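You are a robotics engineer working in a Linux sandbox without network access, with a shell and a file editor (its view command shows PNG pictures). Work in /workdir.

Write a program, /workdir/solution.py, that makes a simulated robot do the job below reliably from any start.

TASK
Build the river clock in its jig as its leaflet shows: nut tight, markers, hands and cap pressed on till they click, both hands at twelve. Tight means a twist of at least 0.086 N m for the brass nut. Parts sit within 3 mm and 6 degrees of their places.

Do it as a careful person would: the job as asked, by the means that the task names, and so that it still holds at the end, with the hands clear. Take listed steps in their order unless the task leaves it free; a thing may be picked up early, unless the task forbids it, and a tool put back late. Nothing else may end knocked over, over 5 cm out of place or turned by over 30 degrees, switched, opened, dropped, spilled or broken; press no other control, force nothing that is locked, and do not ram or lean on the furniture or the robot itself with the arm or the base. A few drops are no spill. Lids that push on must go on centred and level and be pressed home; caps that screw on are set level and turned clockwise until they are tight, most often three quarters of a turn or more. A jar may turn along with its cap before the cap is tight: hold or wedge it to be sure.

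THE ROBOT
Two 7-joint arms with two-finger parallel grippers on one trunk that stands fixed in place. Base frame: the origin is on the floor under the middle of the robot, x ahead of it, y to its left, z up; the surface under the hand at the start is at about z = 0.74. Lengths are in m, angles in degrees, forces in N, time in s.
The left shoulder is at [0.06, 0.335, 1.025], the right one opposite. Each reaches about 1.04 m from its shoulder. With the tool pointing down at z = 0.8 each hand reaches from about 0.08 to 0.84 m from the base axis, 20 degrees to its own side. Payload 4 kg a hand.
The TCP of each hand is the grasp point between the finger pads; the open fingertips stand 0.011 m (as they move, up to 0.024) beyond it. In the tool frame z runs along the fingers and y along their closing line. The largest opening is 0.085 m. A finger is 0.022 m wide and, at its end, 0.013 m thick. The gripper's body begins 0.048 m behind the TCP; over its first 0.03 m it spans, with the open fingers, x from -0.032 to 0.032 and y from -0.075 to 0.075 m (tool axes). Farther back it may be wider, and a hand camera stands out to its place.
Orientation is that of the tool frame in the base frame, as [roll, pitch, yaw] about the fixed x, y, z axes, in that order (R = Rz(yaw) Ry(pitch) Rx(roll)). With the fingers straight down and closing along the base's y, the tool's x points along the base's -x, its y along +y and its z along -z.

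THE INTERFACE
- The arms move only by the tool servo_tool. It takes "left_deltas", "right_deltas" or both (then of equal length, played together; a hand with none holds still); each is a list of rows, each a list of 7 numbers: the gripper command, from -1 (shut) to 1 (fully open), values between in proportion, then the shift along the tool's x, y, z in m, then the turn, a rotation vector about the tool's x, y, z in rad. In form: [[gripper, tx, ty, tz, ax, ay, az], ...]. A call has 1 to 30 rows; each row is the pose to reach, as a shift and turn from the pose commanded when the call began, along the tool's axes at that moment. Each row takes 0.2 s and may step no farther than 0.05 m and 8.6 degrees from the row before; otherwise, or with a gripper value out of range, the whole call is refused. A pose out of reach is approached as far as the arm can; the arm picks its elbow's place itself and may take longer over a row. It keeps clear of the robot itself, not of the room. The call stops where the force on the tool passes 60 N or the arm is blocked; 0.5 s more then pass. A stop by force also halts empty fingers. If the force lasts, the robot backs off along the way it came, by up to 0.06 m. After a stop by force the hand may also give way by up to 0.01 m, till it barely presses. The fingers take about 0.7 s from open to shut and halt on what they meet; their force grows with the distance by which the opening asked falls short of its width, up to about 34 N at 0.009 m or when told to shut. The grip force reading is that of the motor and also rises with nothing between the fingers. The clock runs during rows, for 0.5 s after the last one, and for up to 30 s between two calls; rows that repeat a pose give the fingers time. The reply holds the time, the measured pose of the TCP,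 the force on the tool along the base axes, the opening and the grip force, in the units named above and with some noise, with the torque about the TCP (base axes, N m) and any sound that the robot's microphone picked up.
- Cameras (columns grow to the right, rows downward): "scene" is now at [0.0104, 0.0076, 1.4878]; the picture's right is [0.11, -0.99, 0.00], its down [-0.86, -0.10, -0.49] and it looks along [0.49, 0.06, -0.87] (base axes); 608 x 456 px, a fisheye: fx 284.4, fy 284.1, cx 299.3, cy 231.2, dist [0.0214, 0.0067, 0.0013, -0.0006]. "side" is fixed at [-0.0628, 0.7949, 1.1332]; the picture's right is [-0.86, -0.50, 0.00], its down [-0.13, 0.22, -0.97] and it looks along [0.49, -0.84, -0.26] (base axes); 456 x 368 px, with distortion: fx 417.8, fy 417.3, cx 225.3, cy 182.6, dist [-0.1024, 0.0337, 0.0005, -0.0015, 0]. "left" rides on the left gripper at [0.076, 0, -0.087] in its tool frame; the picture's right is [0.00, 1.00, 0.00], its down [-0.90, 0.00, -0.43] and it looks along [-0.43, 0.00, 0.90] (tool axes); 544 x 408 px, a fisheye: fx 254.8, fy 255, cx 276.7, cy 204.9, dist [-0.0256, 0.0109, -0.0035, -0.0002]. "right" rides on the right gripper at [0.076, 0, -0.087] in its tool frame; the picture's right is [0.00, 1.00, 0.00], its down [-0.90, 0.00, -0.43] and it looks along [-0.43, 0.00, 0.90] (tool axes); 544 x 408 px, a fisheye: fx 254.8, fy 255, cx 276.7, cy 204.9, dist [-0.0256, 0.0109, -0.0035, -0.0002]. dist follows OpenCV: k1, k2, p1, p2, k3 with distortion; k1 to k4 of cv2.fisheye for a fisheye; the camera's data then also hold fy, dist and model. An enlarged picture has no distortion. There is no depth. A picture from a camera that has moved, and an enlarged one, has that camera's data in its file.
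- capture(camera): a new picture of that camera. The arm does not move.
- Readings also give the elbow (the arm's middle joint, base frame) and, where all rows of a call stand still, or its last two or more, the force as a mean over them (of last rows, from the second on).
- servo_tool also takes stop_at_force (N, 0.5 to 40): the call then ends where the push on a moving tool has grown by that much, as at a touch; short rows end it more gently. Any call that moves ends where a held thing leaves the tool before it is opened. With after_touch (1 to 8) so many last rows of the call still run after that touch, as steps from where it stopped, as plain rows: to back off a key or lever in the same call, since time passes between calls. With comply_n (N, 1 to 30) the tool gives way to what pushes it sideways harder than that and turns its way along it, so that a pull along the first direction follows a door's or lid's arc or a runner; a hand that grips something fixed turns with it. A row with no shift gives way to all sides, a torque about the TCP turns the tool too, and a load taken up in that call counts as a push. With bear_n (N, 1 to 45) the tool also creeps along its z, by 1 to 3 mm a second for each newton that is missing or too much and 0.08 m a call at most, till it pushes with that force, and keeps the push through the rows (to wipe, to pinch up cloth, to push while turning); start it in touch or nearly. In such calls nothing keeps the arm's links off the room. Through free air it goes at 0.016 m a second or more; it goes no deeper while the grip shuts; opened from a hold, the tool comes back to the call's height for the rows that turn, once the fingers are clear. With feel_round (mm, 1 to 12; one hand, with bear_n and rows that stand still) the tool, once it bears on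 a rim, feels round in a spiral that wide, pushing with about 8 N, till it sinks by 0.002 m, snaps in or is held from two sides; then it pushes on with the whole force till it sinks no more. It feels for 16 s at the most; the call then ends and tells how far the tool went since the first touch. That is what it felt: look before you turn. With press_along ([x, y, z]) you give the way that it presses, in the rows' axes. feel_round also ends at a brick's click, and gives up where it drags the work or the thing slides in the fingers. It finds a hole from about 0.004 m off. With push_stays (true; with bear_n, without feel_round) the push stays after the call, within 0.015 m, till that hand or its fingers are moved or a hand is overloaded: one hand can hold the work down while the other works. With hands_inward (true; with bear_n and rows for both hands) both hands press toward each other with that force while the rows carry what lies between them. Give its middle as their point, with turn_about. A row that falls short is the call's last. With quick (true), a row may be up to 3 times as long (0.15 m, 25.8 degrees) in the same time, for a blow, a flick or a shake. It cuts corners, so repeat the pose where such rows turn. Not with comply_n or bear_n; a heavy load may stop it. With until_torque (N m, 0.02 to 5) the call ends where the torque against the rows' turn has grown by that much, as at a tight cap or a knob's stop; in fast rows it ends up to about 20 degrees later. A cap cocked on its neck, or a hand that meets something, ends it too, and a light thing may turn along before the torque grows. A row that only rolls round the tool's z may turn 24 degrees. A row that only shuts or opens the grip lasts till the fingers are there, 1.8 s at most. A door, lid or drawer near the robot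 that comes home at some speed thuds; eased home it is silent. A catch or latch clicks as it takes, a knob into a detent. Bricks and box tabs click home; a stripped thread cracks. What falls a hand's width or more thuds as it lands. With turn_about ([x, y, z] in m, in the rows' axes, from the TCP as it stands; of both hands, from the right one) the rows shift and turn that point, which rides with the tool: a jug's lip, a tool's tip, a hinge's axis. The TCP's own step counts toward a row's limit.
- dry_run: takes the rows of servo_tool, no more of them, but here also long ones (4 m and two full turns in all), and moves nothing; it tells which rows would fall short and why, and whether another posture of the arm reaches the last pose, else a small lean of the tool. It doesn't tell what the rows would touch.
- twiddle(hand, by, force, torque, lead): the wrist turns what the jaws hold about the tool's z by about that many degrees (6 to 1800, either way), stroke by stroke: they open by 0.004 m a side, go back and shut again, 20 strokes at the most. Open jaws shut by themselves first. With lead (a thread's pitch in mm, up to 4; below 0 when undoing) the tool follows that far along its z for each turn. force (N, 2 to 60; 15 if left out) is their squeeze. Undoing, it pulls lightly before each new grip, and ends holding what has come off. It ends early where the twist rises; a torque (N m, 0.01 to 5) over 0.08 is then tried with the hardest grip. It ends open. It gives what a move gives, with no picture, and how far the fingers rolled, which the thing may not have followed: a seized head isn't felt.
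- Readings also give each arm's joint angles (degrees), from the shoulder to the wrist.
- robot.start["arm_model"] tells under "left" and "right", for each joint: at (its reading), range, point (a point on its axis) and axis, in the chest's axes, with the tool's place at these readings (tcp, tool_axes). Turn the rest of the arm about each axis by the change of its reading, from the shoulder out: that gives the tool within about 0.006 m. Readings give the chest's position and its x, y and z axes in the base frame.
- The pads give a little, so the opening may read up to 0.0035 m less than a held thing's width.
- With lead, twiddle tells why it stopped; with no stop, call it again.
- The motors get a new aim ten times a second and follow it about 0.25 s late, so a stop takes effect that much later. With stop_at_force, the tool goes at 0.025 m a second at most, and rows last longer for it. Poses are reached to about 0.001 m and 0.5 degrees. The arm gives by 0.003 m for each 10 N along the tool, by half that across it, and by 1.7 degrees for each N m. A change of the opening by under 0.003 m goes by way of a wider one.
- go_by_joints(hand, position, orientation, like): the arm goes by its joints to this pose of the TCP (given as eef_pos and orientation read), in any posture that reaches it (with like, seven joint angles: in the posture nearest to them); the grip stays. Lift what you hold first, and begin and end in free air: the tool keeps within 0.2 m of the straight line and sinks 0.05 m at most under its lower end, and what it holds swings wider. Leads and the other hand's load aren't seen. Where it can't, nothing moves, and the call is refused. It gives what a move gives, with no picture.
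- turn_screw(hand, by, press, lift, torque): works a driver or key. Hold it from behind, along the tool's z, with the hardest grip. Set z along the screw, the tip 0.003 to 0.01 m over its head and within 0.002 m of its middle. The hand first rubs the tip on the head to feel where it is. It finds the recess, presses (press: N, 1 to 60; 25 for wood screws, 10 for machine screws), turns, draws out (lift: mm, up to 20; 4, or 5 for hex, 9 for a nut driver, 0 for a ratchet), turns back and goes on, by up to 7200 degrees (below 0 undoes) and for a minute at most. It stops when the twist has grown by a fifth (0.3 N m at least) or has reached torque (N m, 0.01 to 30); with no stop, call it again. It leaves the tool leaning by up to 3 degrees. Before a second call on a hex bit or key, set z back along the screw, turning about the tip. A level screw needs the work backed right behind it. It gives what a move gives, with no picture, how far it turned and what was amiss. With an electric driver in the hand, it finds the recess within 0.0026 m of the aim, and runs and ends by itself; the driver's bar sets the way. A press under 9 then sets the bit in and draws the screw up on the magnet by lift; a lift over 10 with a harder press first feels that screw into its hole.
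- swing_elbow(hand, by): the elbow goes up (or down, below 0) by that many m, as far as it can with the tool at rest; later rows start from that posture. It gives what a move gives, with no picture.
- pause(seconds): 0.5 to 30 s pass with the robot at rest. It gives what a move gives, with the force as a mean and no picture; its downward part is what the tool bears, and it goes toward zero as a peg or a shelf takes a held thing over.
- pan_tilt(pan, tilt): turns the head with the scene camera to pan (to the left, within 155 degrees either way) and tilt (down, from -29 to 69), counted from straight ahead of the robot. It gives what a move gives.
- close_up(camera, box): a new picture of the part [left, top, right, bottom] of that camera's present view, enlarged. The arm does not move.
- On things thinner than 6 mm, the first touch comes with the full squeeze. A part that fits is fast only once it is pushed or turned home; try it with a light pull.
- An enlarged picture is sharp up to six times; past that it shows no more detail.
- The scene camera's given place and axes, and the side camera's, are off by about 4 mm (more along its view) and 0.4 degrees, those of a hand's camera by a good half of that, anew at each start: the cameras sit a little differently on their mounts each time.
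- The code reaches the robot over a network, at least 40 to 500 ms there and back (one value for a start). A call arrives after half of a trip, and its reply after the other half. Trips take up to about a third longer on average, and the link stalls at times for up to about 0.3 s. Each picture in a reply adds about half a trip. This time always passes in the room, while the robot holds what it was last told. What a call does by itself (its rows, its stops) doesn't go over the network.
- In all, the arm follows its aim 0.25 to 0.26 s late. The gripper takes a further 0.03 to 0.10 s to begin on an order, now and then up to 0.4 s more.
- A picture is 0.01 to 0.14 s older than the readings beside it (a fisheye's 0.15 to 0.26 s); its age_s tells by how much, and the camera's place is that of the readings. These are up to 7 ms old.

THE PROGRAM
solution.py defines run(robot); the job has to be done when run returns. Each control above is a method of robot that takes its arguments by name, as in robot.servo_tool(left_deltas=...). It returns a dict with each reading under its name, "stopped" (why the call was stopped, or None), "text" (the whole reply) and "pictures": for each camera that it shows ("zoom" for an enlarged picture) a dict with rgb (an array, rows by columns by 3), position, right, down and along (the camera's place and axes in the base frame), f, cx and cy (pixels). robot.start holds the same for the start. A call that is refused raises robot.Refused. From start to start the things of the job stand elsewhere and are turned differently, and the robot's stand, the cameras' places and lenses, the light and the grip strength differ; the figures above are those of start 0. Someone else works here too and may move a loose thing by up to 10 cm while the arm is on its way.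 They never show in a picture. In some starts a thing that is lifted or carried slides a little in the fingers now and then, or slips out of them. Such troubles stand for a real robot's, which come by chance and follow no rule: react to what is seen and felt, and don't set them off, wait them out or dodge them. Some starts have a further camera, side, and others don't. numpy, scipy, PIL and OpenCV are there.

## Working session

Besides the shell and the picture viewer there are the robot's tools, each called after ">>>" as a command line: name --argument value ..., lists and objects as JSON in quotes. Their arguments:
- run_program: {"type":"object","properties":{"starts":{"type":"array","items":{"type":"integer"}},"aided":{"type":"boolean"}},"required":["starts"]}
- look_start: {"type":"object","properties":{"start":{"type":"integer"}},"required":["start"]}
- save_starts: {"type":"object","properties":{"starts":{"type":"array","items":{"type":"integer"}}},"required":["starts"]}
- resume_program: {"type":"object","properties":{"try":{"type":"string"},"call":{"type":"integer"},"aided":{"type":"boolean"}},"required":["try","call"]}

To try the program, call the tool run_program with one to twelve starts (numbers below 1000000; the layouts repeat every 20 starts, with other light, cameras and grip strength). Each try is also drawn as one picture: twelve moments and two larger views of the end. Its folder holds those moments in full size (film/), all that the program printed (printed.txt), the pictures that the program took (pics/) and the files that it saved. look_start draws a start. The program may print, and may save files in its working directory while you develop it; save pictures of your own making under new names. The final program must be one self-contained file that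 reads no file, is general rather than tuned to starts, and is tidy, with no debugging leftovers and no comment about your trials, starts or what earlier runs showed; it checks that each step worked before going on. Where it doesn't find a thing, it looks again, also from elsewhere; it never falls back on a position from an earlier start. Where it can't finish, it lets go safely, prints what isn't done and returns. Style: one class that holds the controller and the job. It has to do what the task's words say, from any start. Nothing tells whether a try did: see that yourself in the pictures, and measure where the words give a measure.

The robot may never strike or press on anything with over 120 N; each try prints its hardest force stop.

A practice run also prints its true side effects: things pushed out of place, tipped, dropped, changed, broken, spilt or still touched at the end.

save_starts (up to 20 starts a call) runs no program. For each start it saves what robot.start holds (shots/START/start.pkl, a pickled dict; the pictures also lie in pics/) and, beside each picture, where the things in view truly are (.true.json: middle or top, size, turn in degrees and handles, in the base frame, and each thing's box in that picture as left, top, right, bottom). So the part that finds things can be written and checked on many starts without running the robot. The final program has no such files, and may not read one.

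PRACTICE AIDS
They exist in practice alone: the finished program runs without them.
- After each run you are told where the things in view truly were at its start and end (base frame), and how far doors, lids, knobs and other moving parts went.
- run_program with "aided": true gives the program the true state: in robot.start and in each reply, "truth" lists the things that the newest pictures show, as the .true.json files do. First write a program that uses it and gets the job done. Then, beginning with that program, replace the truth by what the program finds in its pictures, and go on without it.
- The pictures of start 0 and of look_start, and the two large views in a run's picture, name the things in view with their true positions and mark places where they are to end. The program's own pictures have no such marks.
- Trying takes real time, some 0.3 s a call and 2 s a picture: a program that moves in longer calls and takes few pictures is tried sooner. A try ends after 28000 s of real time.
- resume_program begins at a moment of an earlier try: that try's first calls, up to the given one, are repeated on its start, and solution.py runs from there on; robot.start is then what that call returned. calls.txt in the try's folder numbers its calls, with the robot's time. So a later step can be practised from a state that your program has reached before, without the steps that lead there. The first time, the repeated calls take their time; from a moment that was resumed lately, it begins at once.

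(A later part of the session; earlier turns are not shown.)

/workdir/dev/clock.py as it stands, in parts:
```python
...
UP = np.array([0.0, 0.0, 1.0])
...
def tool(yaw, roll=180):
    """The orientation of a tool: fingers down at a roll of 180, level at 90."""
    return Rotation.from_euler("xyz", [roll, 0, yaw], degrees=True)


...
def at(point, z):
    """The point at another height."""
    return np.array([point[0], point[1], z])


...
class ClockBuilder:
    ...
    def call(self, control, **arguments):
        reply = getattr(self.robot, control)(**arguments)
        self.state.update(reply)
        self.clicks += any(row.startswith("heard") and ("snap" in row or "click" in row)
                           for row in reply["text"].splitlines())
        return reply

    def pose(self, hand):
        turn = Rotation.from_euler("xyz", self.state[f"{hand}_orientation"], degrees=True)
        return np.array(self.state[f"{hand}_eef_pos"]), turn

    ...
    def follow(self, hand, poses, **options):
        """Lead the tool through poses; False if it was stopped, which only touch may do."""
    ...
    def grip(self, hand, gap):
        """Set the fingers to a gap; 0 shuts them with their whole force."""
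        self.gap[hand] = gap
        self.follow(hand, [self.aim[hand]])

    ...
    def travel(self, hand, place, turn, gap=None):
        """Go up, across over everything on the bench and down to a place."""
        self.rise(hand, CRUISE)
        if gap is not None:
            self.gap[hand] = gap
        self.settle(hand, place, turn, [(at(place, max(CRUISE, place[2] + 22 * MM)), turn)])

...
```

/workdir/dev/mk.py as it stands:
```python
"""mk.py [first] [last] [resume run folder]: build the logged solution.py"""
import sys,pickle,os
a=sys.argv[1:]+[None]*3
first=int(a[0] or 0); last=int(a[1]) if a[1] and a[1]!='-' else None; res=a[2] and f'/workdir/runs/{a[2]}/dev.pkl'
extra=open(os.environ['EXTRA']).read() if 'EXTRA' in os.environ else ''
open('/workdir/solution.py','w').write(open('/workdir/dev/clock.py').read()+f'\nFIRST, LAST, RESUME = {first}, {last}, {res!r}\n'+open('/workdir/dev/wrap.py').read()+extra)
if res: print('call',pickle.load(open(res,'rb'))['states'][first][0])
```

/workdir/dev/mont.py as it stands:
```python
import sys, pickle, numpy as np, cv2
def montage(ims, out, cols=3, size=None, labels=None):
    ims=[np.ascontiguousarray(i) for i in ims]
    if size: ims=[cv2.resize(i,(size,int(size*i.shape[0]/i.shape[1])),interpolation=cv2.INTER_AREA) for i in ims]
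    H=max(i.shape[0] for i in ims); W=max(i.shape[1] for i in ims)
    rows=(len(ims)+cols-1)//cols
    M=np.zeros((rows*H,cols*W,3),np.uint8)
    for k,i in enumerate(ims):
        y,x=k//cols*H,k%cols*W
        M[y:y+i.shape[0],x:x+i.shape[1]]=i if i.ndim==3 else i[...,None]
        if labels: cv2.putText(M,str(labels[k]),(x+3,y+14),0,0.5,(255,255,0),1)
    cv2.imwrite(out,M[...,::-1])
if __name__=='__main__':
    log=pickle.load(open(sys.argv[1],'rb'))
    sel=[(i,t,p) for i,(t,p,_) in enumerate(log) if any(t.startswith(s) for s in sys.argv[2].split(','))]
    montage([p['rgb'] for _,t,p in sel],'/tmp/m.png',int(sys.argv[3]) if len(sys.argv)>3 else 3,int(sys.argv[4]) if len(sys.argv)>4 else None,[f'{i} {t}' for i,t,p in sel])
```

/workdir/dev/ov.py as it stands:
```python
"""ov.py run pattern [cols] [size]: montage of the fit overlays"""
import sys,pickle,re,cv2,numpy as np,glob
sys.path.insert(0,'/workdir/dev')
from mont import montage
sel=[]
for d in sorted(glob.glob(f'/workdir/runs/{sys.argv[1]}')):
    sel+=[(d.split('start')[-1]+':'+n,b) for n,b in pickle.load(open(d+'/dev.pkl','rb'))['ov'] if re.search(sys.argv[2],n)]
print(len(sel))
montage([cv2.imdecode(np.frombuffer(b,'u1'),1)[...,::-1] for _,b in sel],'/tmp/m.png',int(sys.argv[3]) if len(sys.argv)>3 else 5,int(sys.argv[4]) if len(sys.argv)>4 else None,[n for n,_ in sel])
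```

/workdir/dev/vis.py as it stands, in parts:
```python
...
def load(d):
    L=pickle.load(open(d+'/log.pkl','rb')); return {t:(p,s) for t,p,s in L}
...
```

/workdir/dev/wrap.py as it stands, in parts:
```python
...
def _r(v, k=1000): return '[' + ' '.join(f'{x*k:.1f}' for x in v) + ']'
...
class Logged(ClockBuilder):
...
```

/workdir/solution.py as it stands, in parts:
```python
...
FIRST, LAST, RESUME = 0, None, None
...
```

```bash
cd /workdir && sed -n '/== step 4/,/== step 11/p' runs/029_start0/trace.txt | cut -c1-200 | sed 's/stopped in row/row/; s/(right hand)://' | awk 'NR<60 || !/rise|grip</' | head -130
```

```text
== step 4 dial after call 45
    FIT#14 fit_dial<spot_dial score 0.36 at [562.9 301.8 808.0] yaw 0.0 d [-3.4 2.2 0.0] 0.0
    FIT#15 fit_dial<spot_dial score 0.40 at [562.9 301.3 808.0] yaw -23.2 d [0.0 -0.5 0.0] -23.2
46 t92.4 rise<park r [462.2 71.0 916.4] 179.1,-1.2,89.5 F[-0.1 0.5 -0.6] op48.1
47 t95.8 park<fetch_dial r [449.6 -270.9 1042.7] 180.1,-0.1,90.1 F[0.0 0.1 -0.7] op48.1
48 t99.7 settle<travel l [562.7 375.1 937.1] 179.8,-0.1,-90.1 F[0.1 0.2 0.0] op35.1
    FIT#16 fit_dial<fetch_dial score 0.28 at [564.2 299.6 808.0] yaw 0.0 d [1.3 -1.7 0.0] 0.0
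    FIT#17 fit_dial<fetch_dial score 0.38 at [564.2 299.6 808.0] yaw 156.4 d [0.0 0.0 0.0] 156.4
50 t106.1 settle<fetch_dial l [461.1 247.8 931.4] 180.1,-21.9,26.3 F[0.2 0.2 -0.5] op35.1
51 t109.9 settle<fetch_dial r [561.7 44.8 996.2] 186.4,-11.0,147.4 F[0.2 0.2 0.5] op35.4 right hand out of reach, approached as far as the arm can: row 9 (row 9: joint 6 at its end (1 is at the shoul
!!  dial RuntimeError('the right arm: out of reach')
    FIT#18 fit_dial<spot_dial score 0.36 at [562.9 301.8 808.0] yaw 0.0 d [-3.4 2.2 0.0] 0.0
    FIT#19 fit_dial<spot_dial score 0.40 at [562.9 301.3 808.0] yaw -23.2 d [0.0 -0.5 0.0] -23.2
52 t114.1 park<fetch_dial r [449.5 -270.9 1039.9] 180.1,-0.5,90.1 F[1.0 -0.6 -0.3] op35.4
53 t119.5 settle<travel l [561.9 377.9 937.5] 179.9,0.0,-90.1 F[0.8 0.4 -0.6] op35.1
54 t120.3 settle<travel l [562.4 376.0 937.8] 179.9,0.0,-90.1 F[0.4 -0.1 0.1] op35.1
    FIT#20 fit_dial<fetch_dial score 0.27 at [561.8 299.8 808.0] yaw 0.0 d [-1.1 -1.5 0.0] 0.0
    FIT#21 fit_dial<fetch_dial score 0.36 at [562.1 299.5 808.0] yaw -23.7 d [0.2 -0.2 0.0] -23.7
56 t124.2 settle<fetch_dial l [598.9 408.6 933.2] 179.9,-22.2,-108.6 F[0.5 -0.2 0.0] op35.1
57 t128.6 settle<fetch_dial r [521.8 188.3 932.6] 180.2,-22.1,71.4 F[-0.5 0.1 -0.2] op35.4
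58 t130.6 carry_by<fetch_dial l [598.4 409.8 843.7] 179.9,-22.2,-108.6 F[-1.8 0.8 -0.1] op35.1 | r [524.2 191.6 847.9] F[0.8 -0.6 -0.7]
59 t133.5 carry_by<fetch_dial l [597.3 409.1 801.1] 179.9,-22.2,-108.6 F[0.1 0.8 0.1] op35.1 | r [525.9 190.4 801.7] F[0.4 1.2 0.5]
60 t135.9 carry_by<fetch_dial l [594.6 398.0 799.2] 179.9,-22.1,-108.5 F[0.7 1.4 -1.3] op35.1 | r [528.9 200.9 801.5] F[-1.8 -2.1 -0.2]
61 t137.5 carry_by<squeeze l [594.6 398.3 799.4] 179.9,-21.6,-108.2 F[3.3 8.0 -0.8] op34.9 | r [530.1 202.4 801.2] F[-3.3 -7.9 -0.5]
62 t138.9 carry_by<squeeze l [594.0 398.3 799.7] 179.9,-21.4,-108.1 F[5.4 10.6 0.2] op34.9 | r [530.7 203.6 799.4] F[-3.3 -12.0 0.4]
63 t143.9 carry_by<carry_dial l [593.9 398.6 876.8] 180.1,-21.2,-108.1 F[5.6 10.3 -2.4] op34.9 | r [531.2 202.5 876.1] F[-5.8 -11.2 -2.2]
64 t150.1 carry_by<carry_dial l [455.8 172.4 878.5] 179.7,-21.7,-84.7 F[-0.2 11.2 -3.0] op34.9 | r [474.1 -30.4 880.1] F[-0.4 -10.9 -1.4]
    FIT#22 see_dial<carry_dial score 0.38 at [464.0 72.3 889.0] yaw 0.0 d [0.7 0.8 3.0] 0.2
    FIT#23 see_dial<carry_dial score 0.38 at [464.0 72.0 889.0] yaw 0.0 d [0.0 -0.3 0.0] 0.0
66 t155.7 carry_by<set_dial l [454.6 172.6 845.6] 179.7,-21.7,-84.7 F[0.7 9.8 -1.3] op34.9 | r [472.8 -30.3 847.2] F[-1.5 -9.3 -1.0]
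67 t162.3 sway_down<set_dial l [454.8 173.2 835.0] 179.6,-21.7,-84.7 F[0.3 11.4 -2.2] op34.9 | r [473.9 -31.3 837.0] F[-0.2 -11.7 -1.9]
    FIT#24 see_dial<set_dial score 0.38 at [463.8 71.8 845.6] yaw 0.3 d [-0.2 -0.2 -6.9] 0.2
    FIT#25 see_dial<set_dial score 0.38 at [463.8 71.8 845.6] yaw 0.3 d [0.0 0.0 0.0] 0.0
69 t165.3 sway_down<set_dial l [455.2 173.4 825.5] 179.6,-21.7,-84.7 F[0.9 8.3 -2.1] op34.9 | r [473.9 -30.5 826.3] F[-1.2 -9.8 -1.4]
    FIT#26 see_dial<set_dial score 0.36 at [463.8 72.6 835.2] yaw 0.3 d [0.0 0.8 -4.9] 0.0
    FIT#27 see_dial<set_dial score 0.36 at [463.8 72.3 835.2] yaw 0.3 d [0.0 -0.3 0.0] 0.0
71 t168.2 sway_down<set_dial l [454.8 172.3 814.1] 179.7,-22.0,-85.0 F[1.0 9.7 -0.3] op34.9 | r [473.3 -30.3 816.0] F[-0.1 -9.5 -1.0]
    FIT#28 see_dial<set_dial score 0.39 at [462.7 71.6 827.1] yaw 0.3 d [-1.1 -0.8 -2.6] 0.0
    FIT#29 see_dial<set_dial score 0.39 at [462.7 71.6 827.1] yaw 0.3 d [0.0 0.0 0.0] 0.0
73 t172.7 carry_by<unclasp l [452.4 185.7 815.3] 179.8,-22.1,-85.3 F[-0.7 0.2 0.1] op34.7 | r [473.6 -42.7 817.0] F[-0.3 0.4 0.7]
74 t176.7 carry_by<unclasp l [454.1 186.2 932.3] 179.9,-22.1,-85.3 F[-0.2 -0.2 0.2] op34.7 | r [473.7 -40.9 932.9] F[-1.0 0.3 -0.9]
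75 t179.5 park<set_dial l [417.6 419.2 1040.1] 179.7,0.1,-89.9 F[0.5 0.2 0.4] op34.7
== step 5 dial check after call 75
76 t182.5 settle<travel r [463.6 -5.7 958.0] 180.0,0.0,90.2 F[0.5 -0.2 -0.6] op35.3
    FIT#30 check_dial score 0.42 at [463.3 71.5 826.5] yaw 0.4 d [0.0 0.0 0.5] 0.6
== step 6 steel washer after call 77
78 t186.9 settle<travel r [497.1 -71.2 812.1] 179.9,0.0,119.7 F[-0.3 -0.5 -0.1] op34.0
    FIT#31 see<fetch score 0.60 at [496.8 -72.4 756.0] yaw 0.0 d [0.8 1.1 0.0] 0.0
80 t190.0 settle<fetch r [496.4 -72.6 774.2] 179.9,0.0,119.8 F[0.1 0.1 0.6] op34.0
81 t191.2 grip<take r [496.5 -72.5 774.5] 179.8,0.1,120.1 F[0.8 -0.3 0.1] op21.0
82 t193.8 rise<travel r [497.8 -73.0 915.2] 180.0,0.1,120.0 F[0.6 -0.1 1.0] op21.0
83 t197.0 settle<travel r [463.4 71.0 888.4] 180.0,0.1,90.4 F[0.1 -1.0 -0.3] op21.0
    FIT#32 see<offer score 0.40 at [462.7 69.7 869.4] yaw 90.0 d [-0.8 -1.3 0.0] 0.0
85 t201.8 probe<lower r [465.0 73.1 849.7] 180.0,0.1,90.4 F[0.9 0.4 0.8] op21.0 row 18  touch
86 t202.8 grip<release r [462.6 72.3 850.2] 180.0,0.1,90.4 F[0.4 0.8 -0.2] op28.5
87 t204.2 rise<confirm r [465.2 71.9 884.9] 180.0,0.0,90.4 F[-0.3 -0.2 0.0] op28.5
88 t206.4 settle<confirm r [463.3 72.3 889.2] 180.0,0.0,90.4 F[-0.1 0.0 0.2] op43.0
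    FIT#33 see<confirm score 0.43 at [464.1 70.9 826.0] yaw 0.0 d [0.8 -0.7 0.0] 0.0
== step 7 nut after call 89
91 t212.2 settle<travel r [562.8 -128.1 811.4] 180.0,-0.2,119.8 F[-0.3 -0.5 -0.5] op29.7
    FIT#34 see<fetch score 0.46 at [561.6 -126.2 756.0] yaw 0.0 d [-2.9 0.8 0.0] 0.0
93 t215.2 settle<fetch r [562.6 -126.4 778.8] 180.0,-0.2,119.8 F[-0.1 1.0 0.0] op29.7
96 t222.2 settle<travel r [463.3 71.5 891.8] 180.0,0.1,130.1 F[0.7 -0.6 0.1] op17.7
    FIT#35 see<offer score 0.38 at [461.9 71.9 869.6] yaw 130.0 d [-1.4 0.5 0.0] 0.0
98 t226.9 probe<lower r [463.9 70.2 857.2] 179.9,0.1,130.1 F[0.0 -0.5 0.0] op17.7 row 18  touch
99 t244.1 feel<set_nut r [464.2 70.8 856.2] 179.9,0.2,131.0 F[0.2 -6.2 6.3] op17.7 the right tool went since the first touch: [-0.0003, 0.0006, -0.0003]
100 t244.9 relax<feel r [464.2 70.6 856.2] 179.9,0.1,131.0 F[0.3 -0.4 0.7] op17.7
101 t249.6 set_nut<traced r [464.9 70.6 856.4] 179.8,0.1,-9.1 F[-0.1 -1.0 1.8] op17.7
102 t250.4 relax<set_nut r [464.7 70.7 856.4] 179.8,0.1,-9.1 F[0.0 1.2 -0.7] op17.7
104 t252.8 shift<set_nut r [463.9 70.4 861.4] 179.8,0.1,-9.1 F[0.6 -0.4 -0.1] op26.8
105 t309.8 set_nut<traced r [465.4 69.1 859.2] 179.4,0.4,-9.5 F[-0.3 0.2 1.2] op26.8 fingers rolled: 720.0 strokes: 6
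106 t366.7 set_nut<traced r [465.1 71.9 856.1] 178.7,0.1,-9.2 F[0.1 0.0 -0.2] op27.6 fingers rolled: 720.0 strokes: 6
107 t419.9 set_nut<traced r [463.7 70.1 855.0] 178.3,0.2,-18.5 F[0.0 0.4 -0.4] op27.6 fingers rolled: 594.0 strokes: 6 stopped: the twist at the wrist rose to the torque asked for
109 t423.5 settle<confirm r [463.2 73.7 887.7] 178.3,0.2,-18.5 F[0.3 -0.5 0.9] op38.8
    FIT#36 see<confirm score 0.32 at [464.2 70.9 828.0] yaw 0.0 d [0.9 -0.7 0.0] 0.0
== step 8 dial check after call 110
112 t431.0 settle<travel r [463.6 -4.0 957.0] 180.1,0.1,90.0 F[0.4 -0.3 0.1] op38.8
    FIT#37 check_dial score 0.41 at [464.0 70.5 826.5] yaw 1.4 d [0.7 -1.0 0.5] 1.6
== step 9 marker 12 after call 113
114 t435.5 settle<travel r [352.2 -144.6 813.1] 180.1,0.1,90.0 F[-0.4 -0.5 -0.3] op26.7
    FIT#38 see<fetch score 0.52 at [351.2 -142.8 756.0] yaw 0.0 d [-0.7 0.8 0.0] 0.0
116 t438.5 settle<fetch r [352.0 -142.0 782.7] 180.1,0.1,90.0 F[0.7 -0.5 -0.6] op26.7
119 t445.4 settle<travel r [527.0 72.7 877.6] 180.1,0.1,90.0 F[0.9 -0.4 -0.3] op15.9
    FIT#39 see<offer score 0.44 at [526.8 71.5 851.4] yaw 90.0 d [-0.2 -1.1 0.0] 0.0
    FIT#40 set_marker score 0.51 at [526.8 71.6 826.0] yaw 0.0 d [-0.3 -0.4 0.0] 0.0
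121 t448.9 probe<lower r [528.0 73.5 857.9] 180.1,0.2,90.0 F[-0.6 -1.0 -2.2] op15.9 row 11  touch
122 t451.8 probe<click r [528.4 72.0 853.3] 180.0,0.0,90.0 F[-2.8 -2.9 9.3] op15.9 heard: snap
== step 10 marker 3 after call 123
125 t459.4 settle<travel r [397.8 -256.9 812.1] 180.2,-0.2,90.0 F[-0.4 0.3 0.4] op27.8
    FIT#41 see<fetch score 0.51 at [396.4 -256.0 756.0] yaw -26.6 d [-1.8 1.1 0.0] 0.0
127 t462.4 settle<fetch r [397.5 -255.7 781.9] 180.2,-0.2,90.0 F[-0.4 0.1 0.0] op27.8
130 t469.3 settle<travel r [465.5 7.9 879.2] 180.2,-0.2,90.0 F[-0.2 -0.1 -0.4] op16.0
    FIT#42 see<offer score 0.46 at [465.9 8.2 853.2] yaw 90.0 d [0.5 0.2 0.0] 0.0
    FIT#43 set_marker score 0.46 at [465.9 7.8 826.0] yaw 0.0 d [0.6 0.3 0.0] 0.0
132 t472.7 probe<lower r [467.5 7.4 861.8] 180.1,-0.1,90.0 F[0.0 0.9 0.9] op16.0 row 10  touch
133 t478.7 feel<lower r [467.2 4.9 853.5] 180.1,-0.5,90.0 F[-0.5 0.8 0.6] op16.0 the right tool went since the first touch: [-0.0001, -0.0028, -0.0081] row 3  it sank and bears
134 t481.0 probe<click r [467.1 5.3 851.4] 180.1,-0.4,90.0 F[-0.5 0.2 -0.2] op16.0 heard: snap row 8  touch
== step 11 marker 6 after call 135
```

```bash
cd /workdir && sed -n '/== step 21/,$p' runs/029_start0/trace.txt | cut -c1-200 | sed 's/stopped in row/row/; s/(right hand)://'
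```

```text
== step 21 dial check after call 247
248 t742.9 rise<travel r [516.7 100.5 912.8] 179.7,-0.1,90.1 F[-0.4 -1.1 0.1] op17.3
249 t745.9 settle<travel r [462.3 -6.4 955.5] 179.7,-0.1,90.0 F[-0.7 -0.2 0.0] op17.3
    FIT#74 check_dial score 0.35 at [462.8 70.5 826.0] yaw -0.5 d [-1.3 0.0 0.0] -0.3
== step 22 hour hand after call 250
251 t751.7 settle<travel r [500.4 -200.8 811.0] 180.3,-0.1,-0.1 F[-0.1 0.0 -0.2] op24.5
    FIT#75 see<fetch score 0.66 at [502.4 -198.0 756.0] yaw 2.3 d [0.5 1.5 0.0] 2.3
253 t754.8 settle<fetch r [500.2 -198.8 780.4] 180.0,0.0,2.4 F[-0.2 0.5 0.8] op24.5
254 t756.1 grip<take r [500.2 -198.8 780.7] 180.0,0.0,2.4 F[0.4 -0.9 1.1] op13.6
255 t758.3 rise<travel r [503.1 -200.0 914.2] 180.0,0.1,2.4 F[-1.6 -0.1 -0.5] op13.6
256 t762.0 settle<travel r [462.6 69.6 893.2] 180.2,-0.1,-0.5 F[-0.3 0.5 -0.1] op13.6
    FIT#76 see<offer score 0.39 at [465.1 70.4 868.0] yaw 1.4 d [2.4 0.8 0.0] 1.7
258 t763.5 offer<set_hand r [462.6 69.8 893.5] 180.1,-0.2,-1.9 F[-0.1 -0.1 0.5] op13.6
259 t766.9 probe<lower r [461.7 70.2 867.0] 180.1,-0.2,-2.0 F[0.3 0.1 0.1] op13.6 row 14  touch
260 t769.6 feel<lower r [461.2 68.5 860.8] 179.9,-0.3,-2.1 F[0.7 -0.5 0.6] op13.6 the right tool went since the first touch: [0.001, -0.0008, -0.0057] heard: snap row 3  it san
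261 t770.8 grip<release r [461.2 68.5 860.7] 179.9,-0.3,-2.1 F[0.7 0.1 0.6] op19.2
262 t772.3 rise<confirm r [463.1 68.5 883.1] 180.0,-0.4,-2.1 F[-0.5 -1.3 -0.3] op19.2
263 t774.5 settle<confirm r [462.3 71.1 888.6] 179.9,-0.3,-2.1 F[0.2 0.7 0.5] op33.3
    FIT#77 see<confirm score 0.48 at [463.9 69.7 835.3] yaw -0.7 d [1.1 -0.8 0.0] -0.3
== step 23 minute hand after call 264
265 t776.5 rise<travel r [464.7 70.6 916.0] 180.0,-0.4,-2.1 F[-0.4 0.3 0.3] op33.3
266 t781.0 settle<travel r [504.8 -250.1 810.2] 180.3,0.0,0.1 F[0.0 0.2 0.0] op24.3
    FIT#78 see<fetch score 0.64 at [505.1 -248.9 756.0] yaw 2.3 d [1.0 3.1 0.0] 2.3
268 t784.1 settle<fetch r [506.2 -249.1 782.6] 179.9,0.0,2.4 F[0.7 -0.1 0.4] op24.3
269 t785.1 grip<take r [506.2 -249.1 782.7] 179.9,0.0,2.4 F[-0.1 0.0 -0.6] op13.6
270 t787.3 rise<travel r [506.6 -246.7 915.3] 180.0,0.1,2.4 F[0.6 0.4 0.4] op13.6
271 t791.3 settle<travel r [463.8 70.7 893.8] 180.1,0.0,-0.4 F[0.1 0.4 0.1] op13.6
    FIT#79 see<offer score 0.43 at [462.6 71.4 867.9] yaw -2.6 d [-1.2 0.7 0.0] -2.2
273 t792.7 offer<set_hand r [464.1 70.5 894.2] 180.1,0.0,2.0 F[-0.1 -0.2 0.7] op13.6
274 t795.2 probe<lower r [465.7 71.3 880.2] 180.1,0.0,1.9 F[-0.8 0.5 1.6] op13.6 row 9  touch
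275 t799.6 feel<lower r [464.6 68.8 869.4] 180.2,-0.5,1.9 F[0.9 0.5 0.2] op13.6 the right tool went since the first touch: [0.0011, -0.0019, -0.01] heard: snap row 3  it sank a
276 t800.9 grip<release r [464.6 68.8 869.4] 180.2,-0.5,1.9 F[-0.3 -0.9 -0.1] op19.2
277 t802.3 rise<confirm r [464.6 69.4 882.5] 180.2,-0.5,1.9 F[0.2 0.4 -0.6] op19.2
278 t804.5 settle<confirm r [464.6 71.3 887.7] 180.2,-0.5,1.9 F[0.5 0.7 0.8] op33.5
    FIT#80 see<confirm score 0.56 at [463.9 69.5 842.2] yaw -0.2 d [1.1 -1.0 0.0] 0.2
== step 24 cap after call 279
280 t806.6 rise<travel r [463.8 72.0 917.2] 180.5,-0.5,1.9 F[0.3 0.6 -0.2] op33.5
281 t812.0 settle<travel r [499.8 -128.4 816.4] 180.0,-0.1,119.9 F[-0.3 0.7 0.4] op23.0
282 t813.2 settle<travel r [499.5 -128.4 810.1] 180.0,-0.1,119.9 F[0.0 -0.6 -0.2] op23.0
    FIT#81 see<fetch score 0.55 at [498.1 -128.0 756.0] yaw 0.0 d [-2.4 1.5 0.0] 0.0
284 t816.4 settle<fetch r [498.9 -128.4 781.3] 180.0,-0.1,119.9 F[-0.5 -0.3 -0.4] op23.0
285 t817.4 grip<take r [498.9 -128.4 781.3] 180.0,-0.1,119.9 F[0.3 0.5 -0.4] op12.1
286 t819.8 rise<travel r [498.4 -130.6 916.3] 180.0,-0.1,119.9 F[-0.1 -0.5 1.1] op12.1
287 t823.2 settle<travel r [463.0 72.4 894.1] 180.1,-0.3,90.1 F[0.0 0.5 -1.0] op12.1
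    FIT#82 see<offer score 0.46 at [462.1 71.8 868.2] yaw 90.0 d [-0.8 -0.8 0.0] 0.0
289 t826.2 probe<lower r [462.3 69.5 879.0] 180.0,-0.3,90.1 F[-0.5 0.0 0.6] op12.1 row 9  touch
290 t843.4 feel<lower r [467.0 83.7 872.9] 179.6,-0.6,89.3 F[0.8 0.5 7.8] op12.3 the right tool went since the first touch: [0.004, 0.0127, -0.0056]
291 t844.2 relax<feel r [467.2 83.7 873.0] 179.8,-0.5,89.4 F[-1.6 0.7 3.1] op12.3
292 t846.1 probe<click r [467.3 84.0 872.9] 179.4,-0.7,89.3 F[-1.6 -0.3 14.2] op12.3
293 t847.8 grip<release r [467.2 83.7 873.1] 179.5,-0.7,89.3 F[0.3 0.1 0.1] op18.1
294 t849.2 shift<click r [466.2 83.0 880.7] 179.5,-0.7,89.3 F[0.5 0.0 -0.6] op18.1
295 t850.2 grip<click r [468.9 82.4 880.1] 179.5,-0.7,89.3 F[0.6 0.7 -0.2] op0.0
296 t852.6 probe<click r [467.0 83.1 871.9] 179.4,-0.6,89.3 F[-0.9 -3.2 7.3] op0.0
!!  cap RuntimeError("it didn't click")
!!  cap ValueError('expected a matrix (2-D array), got a 1 array')
```

```bash
cd /workdir && sed -n '/== step 7/,/== step 14/p' runs/029_start10/trace.txt | cut -c1-200 | sed 's/stopped in row/row/; s/(right hand)://; s/the right tool went since the first touch/went/' | grep -v 'rise<' | head -100; python3 dev/ov.py 029_start0 '^(16|17|20|21|22|30|79|80|81|82) ' 5
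```

```text
== step 7 nut after call 87
89 t191.4 settle<travel r [682.0 -152.1 810.6] 180.2,-0.2,120.0 F[0.6 -0.4 -0.6] op30.1
    FIT#32 see<fetch score 0.45 at [682.4 -154.0 756.0] yaw 0.0 d [0.4 -0.5 0.0] 0.0
91 t194.2 settle<fetch r [683.3 -154.4 777.2] 180.2,-0.2,120.0 F[-0.3 0.4 0.3] op30.1
92 t195.2 grip<take r [683.1 -154.5 777.2] 180.2,-0.2,120.0 F[-1.0 -0.2 0.4] op17.5
!!  nut RuntimeError('the right arm: row 8  the held thing left the tool; the commanded pose is now the measured one')
94 t199.9 park<surveys r [450.0 -271.1 1037.3] 179.7,-0.1,90.0 F[0.1 -0.3 0.7] op0.0
98 t203.7 settle<travel r [401.0 -375.1 1053.8] 180.1,-0.2,90.1 F[0.1 0.2 1.0] op0.0
100 t206.8 settle<travel r [549.5 -376.5 1057.5] 180.1,0.3,89.9 F[-0.6 0.1 -0.1] op0.0
102 t210.2 settle<travel r [549.0 -154.1 1056.8] 180.1,0.3,89.9 F[0.2 -0.2 -0.3] op0.0
104 t213.3 settle<travel r [400.1 -155.0 1055.1] 180.1,0.3,89.9 F[-0.2 -0.2 -0.3] op0.0
!!  nut RuntimeError("it isn't to be seen")
== step 8 dial check after call 105
106 t217.2 settle<travel r [468.2 -5.1 955.8] 179.8,-0.2,90.0 F[0.0 0.1 0.5] op0.0
    FIT#33 check_dial score 0.42 at [468.3 69.8 826.2] yaw 1.5 d [1.0 -0.5 0.3] 1.3
== step 9 marker 12 after call 107
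108 t221.1 settle<travel r [445.6 -86.9 810.0] 179.8,-0.1,90.0 F[-0.4 0.4 0.2] op26.6
    FIT#34 see<fetch score 0.51 at [443.3 -88.9 756.0] yaw 0.0 d [-0.7 -0.4 0.0] 0.0
110 t223.8 settle<fetch r [446.0 -88.8 781.9] 179.8,-0.1,90.0 F[0.3 -0.3 -0.1] op26.6
111 t224.9 grip<take r [445.7 -88.8 782.1] 179.8,-0.1,90.0 F[0.3 0.3 0.2] op16.1
113 t230.3 settle<travel r [531.4 72.2 876.8] 179.8,-0.1,90.0 F[-0.2 -0.2 -0.2] op16.1
    FIT#35 see<offer score 0.45 at [532.2 71.1 850.8] yaw 90.0 d [0.7 -1.1 0.0] 0.0
    FIT#36 set_marker score 0.53 at [529.1 71.4 826.0] yaw 0.0 d [-2.1 0.0 0.0] 0.0
115 t233.9 probe<lower r [528.1 70.9 855.9] 179.6,-0.2,90.1 F[0.9 -0.6 -0.7] op16.1 row 13  touch
116 t236.3 probe<click r [528.7 70.8 850.8] 179.9,-0.3,90.0 F[-2.0 -2.7 8.7] op16.1 heard: snap
117 t238.1 grip<release r [528.7 70.8 850.8] 179.9,-0.3,90.0 F[-0.2 -0.7 0.8] op21.6
== step 10 marker 3 after call 117
119 t244.0 settle<travel r [432.8 -203.5 811.3] 180.1,0.0,90.0 F[-0.8 -0.1 -0.9] op27.0
    FIT#37 see<fetch score 0.49 at [432.1 -203.0 756.0] yaw -90.0 d [0.1 0.5 0.0] 0.0
121 t246.8 settle<fetch r [430.7 -203.7 783.8] 180.1,0.0,90.0 F[-0.1 0.1 -0.5] op27.0
122 t247.8 grip<take r [430.5 -203.7 784.0] 180.1,0.0,90.0 F[0.2 -0.3 1.6] op15.8
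124 t253.5 settle<travel r [469.3 7.8 878.7] 180.1,0.0,90.0 F[0.0 0.7 -0.2] op15.8
    FIT#38 see<offer score 0.33 at [470.6 10.4 852.1] yaw 90.0 d [1.3 2.6 0.0] 0.0
    FIT#39 set_marker score 0.39 at [467.9 7.8 826.0] yaw 0.0 d [-2.0 1.0 0.0] 0.0
126 t256.4 probe<lower r [467.7 2.9 863.2] 180.1,0.0,90.0 F[-0.5 -0.5 -0.4] op0.1 row 9  touch
127 t257.8 probe<lower r [468.9 4.1 862.0] 180.1,0.0,90.0 F[0.0 0.4 1.4] op0.1 row 4  touch
128 t259.0 probe<lower r [468.6 4.0 861.8] 180.1,0.0,90.0 F[-0.4 0.3 0.3] op0.1 row 3  touch
!!  marker 3 RuntimeError("it didn't go down to its seat")
130 t262.9 park<surveys r [449.0 -272.1 1044.1] 180.0,-0.1,90.0 F[-1.1 0.0 -0.9] op0.1
134 t267.8 settle<travel r [404.5 -84.3 811.8] 180.1,0.0,90.0 F[0.2 0.6 0.0] op26.9
    FIT#40 see<fetch score 0.50 at [402.8 -84.8 756.0] yaw 0.0 d [-1.7 -1.3 0.0] 0.0
136 t270.5 settle<fetch r [402.6 -83.8 782.6] 180.1,0.0,90.0 F[-0.7 0.3 0.9] op26.9
137 t271.5 grip<take r [402.7 -83.7 782.8] 180.1,0.0,90.0 F[-0.3 0.7 0.2] op15.9
139 t276.6 settle<travel r [469.9 7.1 878.0] 180.1,0.0,90.1 F[-0.6 1.1 -0.2] op15.9
    FIT#41 see<offer score 0.45 at [469.6 7.6 851.8] yaw 90.0 d [-0.3 0.5 0.0] 0.0
    FIT#42 set_marker score 0.14 at [466.1 4.2 826.0] yaw 0.0 d [-2.8 -2.6 0.0] 0.0
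141 t278.7 probe<lower r [470.2 6.2 874.3] 180.1,0.0,90.0 F[0.0 0.2 -0.9] op15.9 row 5  touch
142 t283.4 feel<lower r [468.9 5.2 870.2] 179.9,-0.1,90.0 F[-0.1 0.2 -0.2] op15.7 went: [-0.001, -0.0006, -0.0043] heard: snap row 3  it sa
143 t284.4 grip<release r [468.9 5.2 870.1] 179.9,-0.1,90.0 F[-0.1 0.3 0.1] op21.8
== step 11 marker 6 after call 143
145 t289.7 settle<travel r [393.1 -197.0 810.1] 179.9,-0.1,90.0 F[-0.4 0.1 -0.9] op26.6
    FIT#43 see<fetch score 0.50 at [390.3 -197.7 756.0] yaw 0.0 d [-1.7 -0.7 0.0] 0.0
147 t292.4 settle<fetch r [391.4 -197.5 782.2] 179.9,-0.1,90.0 F[-0.2 -0.7 0.0] op26.6
148 t293.6 grip<take r [391.0 -197.9 782.9] 179.8,-0.2,90.1 F[1.8 0.1 1.0] op15.7
150 t299.5 settle<travel r [405.0 71.0 877.9] 179.9,-0.2,90.1 F[-0.7 -0.2 -0.4] op15.7
    FIT#44 see<offer score 0.35 at [404.8 70.7 851.8] yaw 90.0 d [-0.3 -0.4 0.0] 0.0
    FIT#45 set_marker score 0.52 at [400.6 70.5 826.0] yaw 0.0 d [-4.7 1.3 0.0] 0.0
152 t302.5 probe<lower r [400.9 71.6 862.4] 179.8,-0.2,90.1 F[1.7 0.2 1.9] op15.7 row 9  touch
153 t308.4 feel<lower r [403.8 71.4 856.8] 180.8,0.3,90.0 F[-0.5 0.7 0.6] op15.7 went: [0.0035, 0.0012, -0.0054] row 3  it sank and bears a
154 t310.6 probe<click r [403.5 71.9 854.9] 180.8,0.3,90.0 F[1.0 0.1 0.2] op15.7 row 8  touch
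155 t311.6 grip<release r [402.8 70.1 855.2] 180.8,0.4,90.0 F[0.2 0.4 0.0] op21.6
156 t313.0 shift<click r [403.9 71.2 873.2] 180.8,0.3,90.0 F[0.2 -0.5 -0.3] op21.6
157 t314.0 grip<click r [404.0 71.2 873.1] 180.8,0.3,90.0 F[-0.4 -1.2 -0.6] op0.0
158 t318.1 probe<click r [403.8 70.0 856.2] 180.5,0.2,90.1 F[-3.3 -3.8 17.2] op0.0 heard: snap
== step 12 marker 9 after call 158
160 t322.6 park<surveys r [450.8 -271.9 1042.2] 180.3,-0.1,90.1 F[-0.3 0.5 -0.7] op0.0
164 t326.9 settle<travel r [399.3 -376.6 1057.4] 179.8,-0.1,90.1 F[0.0 0.6 0.9] op0.0
166 t330.0 settle<travel r [549.6 -375.2 1055.9] 179.8,-0.1,90.1 F[-0.8 1.1 -0.5] op0.0
168 t333.5 settle<travel r [551.0 -156.0 1056.1] 180.3,0.1,90.0 F[0.3 -0.9 -0.9] op0.0
170 t336.5 settle<travel r [399.8 -155.4 1056.1] 180.2,0.1,89.9 F[-0.3 0.7 -0.7] op0.0
!!  marker 9 RuntimeError("it isn't to be seen")
172 t339.3 park<surveys r [449.7 -270.5 1039.7] 180.2,0.0,89.9 F[-0.2 -0.5 -0.6] op0.0
176 t344.2 settle<travel r [400.0 -376.1 1055.1] 180.2,0.1,89.9 F[0.6 0.6 1.1] op0.0
178 t347.3 settle<travel r [550.1 -375.2 1056.7] 180.1,0.1,89.9 F[0.2 0.3 -0.1] op0.0
180 t350.8 settle<travel r [551.2 -154.9 1056.5] 180.2,0.1,89.9 F[1.3 1.1 1.0] op0.0
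182 t353.8 settle<travel r [398.3 -155.8 1056.5] 179.9,0.1,89.9 F[0.4 -0.5 0.3] op0.0
!!  marker 9 RuntimeError("it isn't to be seen")
== step 13 marker 1 after call 183
184 t358.5 settle<travel r [438.3 -167.0 810.7] 179.9,0.1,89.9 F[-0.5 -0.1 0.0] op22.8
    FIT#46 see<fetch score 0.55 at [435.9 -165.8 756.0] yaw -90.0 d [-1.1 -0.8 0.0] 0.0
186 t361.2 settle<fetch r [435.8 -163.3 781.9] 179.9,0.1,89.9 F[-0.1 0.1 0.3] op22.8
187 t362.2 grip<take r [435.8 -163.3 781.8] 179.9,0.1,90.0 F[0.6 -0.2 -0.5] op11.9
189 t367.9 settle<travel r [523.0 37.2 878.8] 179.9,0.1,89.9 F[-0.3 0.2 -0.1] op11.5
    FIT#47 see<offer score 0.13 at [525.3 41.2 852.8] yaw 90.0 d [2.2 4.0 0.0] 0.0
    FIT#48 set_marker score 0.58 at [521.7 38.4 826.0] yaw 0.0 d [-1.1 0.1 0.0] 0.0
191 t371.7 probe<lower r [520.7 38.0 856.2] 179.9,-0.1,89.9 F[0.2 0.3 -2.1] op11.5 row 13  touch
192 t374.3 probe<click r [520.7 38.4 850.5] 179.8,-0.1,89.9 F[-3.3 -3.8 12.4] op11.5 heard: snap
193 t375.7 grip<release r [520.7 38.3 850.6] 179.8,-0.1,90.0 F[-0.5 0.4 0.2] op17.8
== step 14 marker 2 after call 193
10
```

View /tmp/m.png

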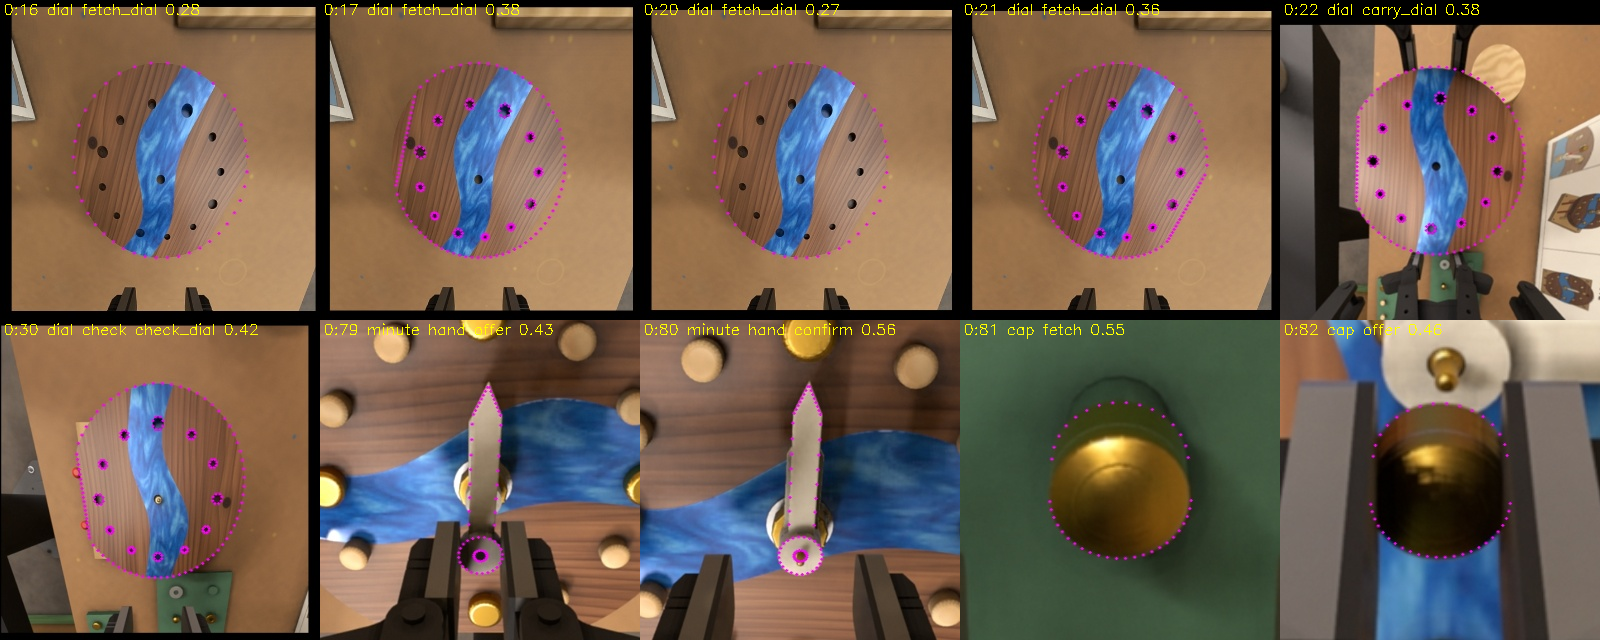

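```bash
cd /workdir && grep -E 'see<offer|!!' runs/029_start10/trace.txt | cut -c1-120; python3 dev/ov.py 029_start10 'offer' 6 260; sed -n '/== step 14/,/== step 15/p' runs/029_start10/trace.txt | cut -c1-170
```

```text
    FIT#12 see<offer score 0.40 at [466.1 71.4 868.1] yaw 90.0 d [0.1 1.2 0.0] 0.0
    FIT#30 see<offer score 0.42 at [467.5 73.2 867.9] yaw 90.0 d [-0.7 0.6 0.0] 0.0
!!  nut RuntimeError('the right arm: stopped in row 8 (right hand): the held thing left the tool; the commanded pose is 
!!  nut RuntimeError("it isn't to be seen")
    FIT#35 see<offer score 0.45 at [532.2 71.1 850.8] yaw 90.0 d [0.7 -1.1 0.0] 0.0
    FIT#38 see<offer score 0.33 at [470.6 10.4 852.1] yaw 90.0 d [1.3 2.6 0.0] 0.0
!!  marker 3 RuntimeError("it didn't go down to its seat")
    FIT#41 see<offer score 0.45 at [469.6 7.6 851.8] yaw 90.0 d [-0.3 0.5 0.0] 0.0
    FIT#44 see<offer score 0.35 at [404.8 70.7 851.8] yaw 90.0 d [-0.3 -0.4 0.0] 0.0
!!  marker 9 RuntimeError("it isn't to be seen")
!!  marker 9 RuntimeError("it isn't to be seen")
    FIT#47 see<offer score 0.13 at [525.3 41.2 852.8] yaw 90.0 d [2.2 4.0 0.0] 0.0
    FIT#50 see<offer score 0.35 at [499.9 16.4 852.0] yaw 90.0 d [0.2 1.0 0.0] 0.0
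!!  marker 2 RuntimeError("it didn't click")
    FIT#53 see<offer score 0.31 at [500.2 14.5 851.3] yaw 90.0 d [0.9 -0.4 0.0] 0.0
    FIT#56 see<offer score 0.32 at [435.5 17.9 853.6] yaw 90.0 d [0.8 2.0 0.0] 0.0
    FIT#59 see<offer score 0.35 at [412.6 36.3 852.9] yaw 90.0 d [0.5 -0.9 0.0] 0.0
    FIT#62 see<offer score 0.12 at [414.5 104.6 851.4] yaw 90.0 d [-0.3 1.9 0.0] 0.0
    FIT#65 see<offer score 0.33 at [435.9 125.2 853.7] yaw 90.0 d [0.7 2.4 0.0] 0.0
    FIT#68 see<offer score 0.27 at [497.3 124.4 853.8] yaw 90.0 d [-0.1 -0.9 0.0] 0.0
!!  marker 11 RuntimeError("it isn't to be seen")
!!  marker 11 RuntimeError("it isn't to be seen")
    FIT#72 see<offer score 0.43 at [466.6 68.0 868.4] yaw 0.9 d [-0.3 -0.3 0.0] 0.1
    FIT#75 see<offer score 0.45 at [466.3 69.1 868.5] yaw 2.3 d [0.6 -0.4 0.0] 1.6
    FIT#78 see<offer score 0.47 at [468.1 68.0 869.0] yaw 90.0 d [0.7 -0.1 0.0] 0.0
17
== step 14 marker 2 after call 193
194 t377.4 rise<travel r [521.1 37.3 916.1] 179.8,-0.1,90.0 F[0.0 -0.3 -1.5] op17.8
195 t381.2 settle<travel r [393.1 -158.4 811.6] 179.8,-0.1,90.0 F[0.5 0.3 -0.6] op22.8
    FIT#49 see<fetch score 0.54 at [393.7 -159.7 756.0] yaw -90.0 d [0.2 -0.7 0.0] 0.0
197 t384.1 settle<fetch r [392.8 -161.8 781.3] 179.9,-0.1,90.0 F[-0.2 -0.4 -0.4] op22.8
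198 t385.2 grip<take r [392.9 -161.7 781.5] 179.9,-0.1,90.0 F[-0.1 0.5 0.5] op12.1
199 t387.4 rise<travel r [394.4 -160.9 915.1] 179.9,-0.1,89.9 F[-0.4 0.9 -0.9] op12.1
200 t390.8 settle<travel r [499.6 15.3 877.9] 179.8,-0.1,90.0 F[0.5 0.2 -0.3] op12.1
    FIT#50 see<offer score 0.35 at [499.9 16.4 852.0] yaw 90.0 d [0.2 1.0 0.0] 0.0
    FIT#51 set_marker score 0.37 at [498.5 15.0 826.0] yaw 0.0 d [-1.1 -0.1 0.0] 0.0
202 t394.1 probe<lower r [498.2 14.4 861.5] 179.9,-0.1,90.0 F[-0.1 -0.1 1.0] op12.1 stopped in row 10 (right hand): touch
203 t411.3 feel<lower r [499.1 11.4 856.4] 179.9,-0.3,90.6 F[0.1 1.9 7.7] op11.4 the right tool went since the first touch: [-0.0002, -0.004, -0.0035]
204 t412.1 relax<feel r [499.2 11.5 856.5] 180.0,-0.2,90.6 F[-1.5 -0.2 2.6] op11.4
205 t414.6 probe<click r [498.9 11.5 856.5] 179.9,-0.3,90.6 F[-0.5 -0.4 1.7] op11.4 stopped in row 9 (right hand): touch
206 t415.7 grip<release r [498.6 11.4 855.9] 180.0,-0.3,90.6 F[-0.1 0.4 0.1] op17.6
207 t417.1 shift<click r [499.4 11.1 873.1] 179.9,-0.3,90.6 F[0.3 -0.3 -0.5] op17.6
208 t418.1 grip<click r [499.4 11.1 873.3] 179.9,-0.3,90.6 F[0.2 -0.2 -1.0] op0.0
209 t421.5 probe<click r [500.4 12.1 867.4] 180.0,-0.2,90.6 F[-0.3 0.2 1.6] op0.0 stopped in row 14 (right hand): touch
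!!  marker 2 RuntimeError("it didn't click")
210 t423.1 rise<travel r [499.7 13.3 914.3] 179.8,-0.4,90.6 F[0.9 -0.1 -0.6] op0.0
211 t426.5 settle<travel r [439.7 -126.2 809.8] 180.0,-0.1,90.2 F[-0.1 -1.2 -0.1] op22.8
    FIT#52 see<fetch score 0.54 at [440.6 -128.1 756.0] yaw -90.0 d [0.6 -2.1 0.0] 0.0
213 t429.4 settle<fetch r [440.6 -128.5 778.7] 180.0,-0.1,90.2 F[-0.3 -0.7 0.1] op22.8
214 t430.5 grip<take r [441.0 -128.3 779.1] 179.9,-0.1,90.2 F[1.2 -1.2 0.6] op11.7
215 t432.7 rise<travel r [440.5 -127.5 915.4] 180.0,-0.1,90.2 F[-1.3 0.5 -0.2] op11.7
216 t435.6 settle<travel r [499.3 14.8 876.4] 180.0,-0.1,90.2 F[0.5 0.4 0.8] op11.7
    FIT#53 see<offer score 0.31 at [500.2 14.5 851.3] yaw 90.0 d [0.9 -0.4 0.0] 0.0
    FIT#54 set_marker score 0.17 at [498.9 12.7 826.0] yaw 0.0 d [-0.2 -2.1 0.0] 0.0
218 t437.8 probe<lower r [500.5 15.0 874.0] 179.7,-0.3,90.0 F[0.4 0.2 0.1] op11.7 stopped in row 5 (right hand): touch
219 t445.4 feel<lower r [500.0 14.1 866.4] 179.5,-0.4,89.7 F[-0.1 0.3 0.2] op11.7 the right tool went since the first touch: [-0.0012, -0.0028, -0.0051] heard: snap stopp
220 t446.6 grip<release r [499.8 14.4 869.1] 179.4,-0.4,89.7 F[-0.1 0.1 0.5] op17.3
== step 15 marker 4 after call 220
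```

View /tmp/m.png

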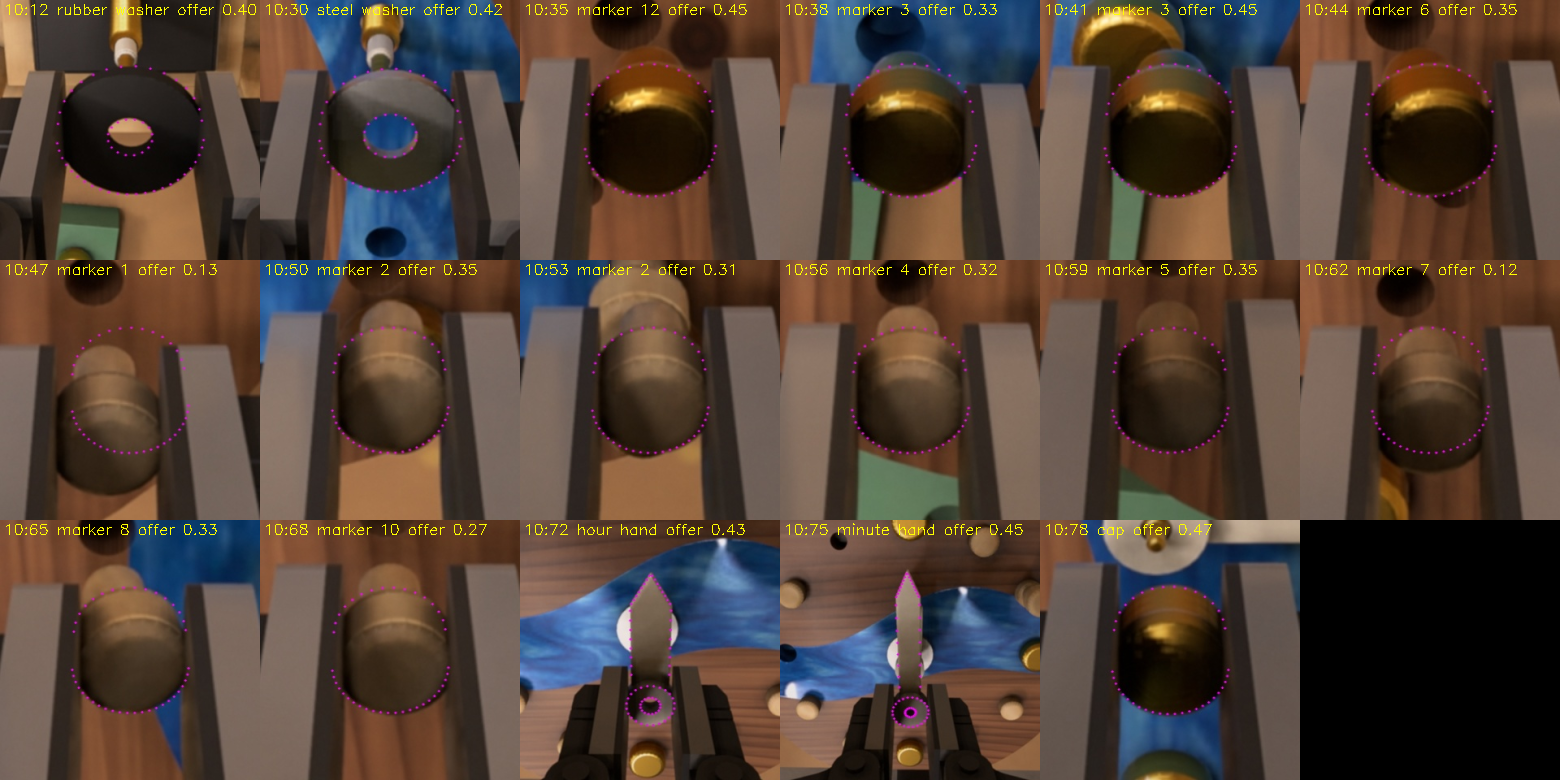

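```bash
cd /workdir && cat > /tmp/x1.py <<'E'

def run(robot):
    old = _pk.load(open(RESUME, 'rb')); b = Logged.__new__(Logged); _N[0], d = old['states'][FIRST]; vars(b).update(_pk.loads(d)); b.robot = robot; b.lens = old['lens']
    rng = np.random.default_rng(0); h = 'right'
    P = np.array([.465, .03, .87]); T = tool(90)
    b.travel(h, P, T, 0); b.grip(h, 0)
    def gbj(p):
        t0 = b.state['t']
        r = b.call('go_by_joints', hand=h, position=list(p), orientation=[180, 0, 90], like=list(b.state['right_joint angles']))
        b.aim[h] = (p, T); return r['t'] - t0
    for k in range(8):
        p = P + rng.normal(size=3) * [.002, .002, .004]; dt = gbj(p)
        print('gbj', _r(b.pose(h)[0] - p), np.round((T.inv() * b.pose(h)[1]).as_rotvec(degrees=True), 1), round(dt, 1), end=' ')
        b.call('pause', seconds=0.5); print('later', _r(b.pose(h)[0] - p))
    print(b.state['text'][:0])
    for k in range(6):
        p = at(P + rng.normal(size=3) * .002, .826 + .0246 + .006); gbj(p); e0 = b.pose(h)[0] - p; t0 = b.state['t']
        b.follow(h, [b.aim[h]] * 5, bear_n=4)
        print('bear', _r(e0), _r(b.pose(h)[0] - p), b.state['right_ft_force'], round(b.state['t'] - t0, 1), [l for l in b.state['text'].split('\n') if not l.startswith(('left', 'right_', 'chest', 'head', 't:'))] if k == 0 else '')
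    for k in range(6):
        p = at(P + rng.normal(size=3) * .002, .826 + .0246 + .009); gbj(p); e0 = b.pose(h)[0] - p; t0 = b.state['t']
        b.follow(h, [(p - .006 * UP, T)])
        print('one row', _r(e0), _r(b.pose(h)[0] - p), round(b.state['t'] - t0, 1))
E
EXTRA=/tmp/x1.py python3 dev/mk.py 6 7 029_start0
```

```text
call 77
```

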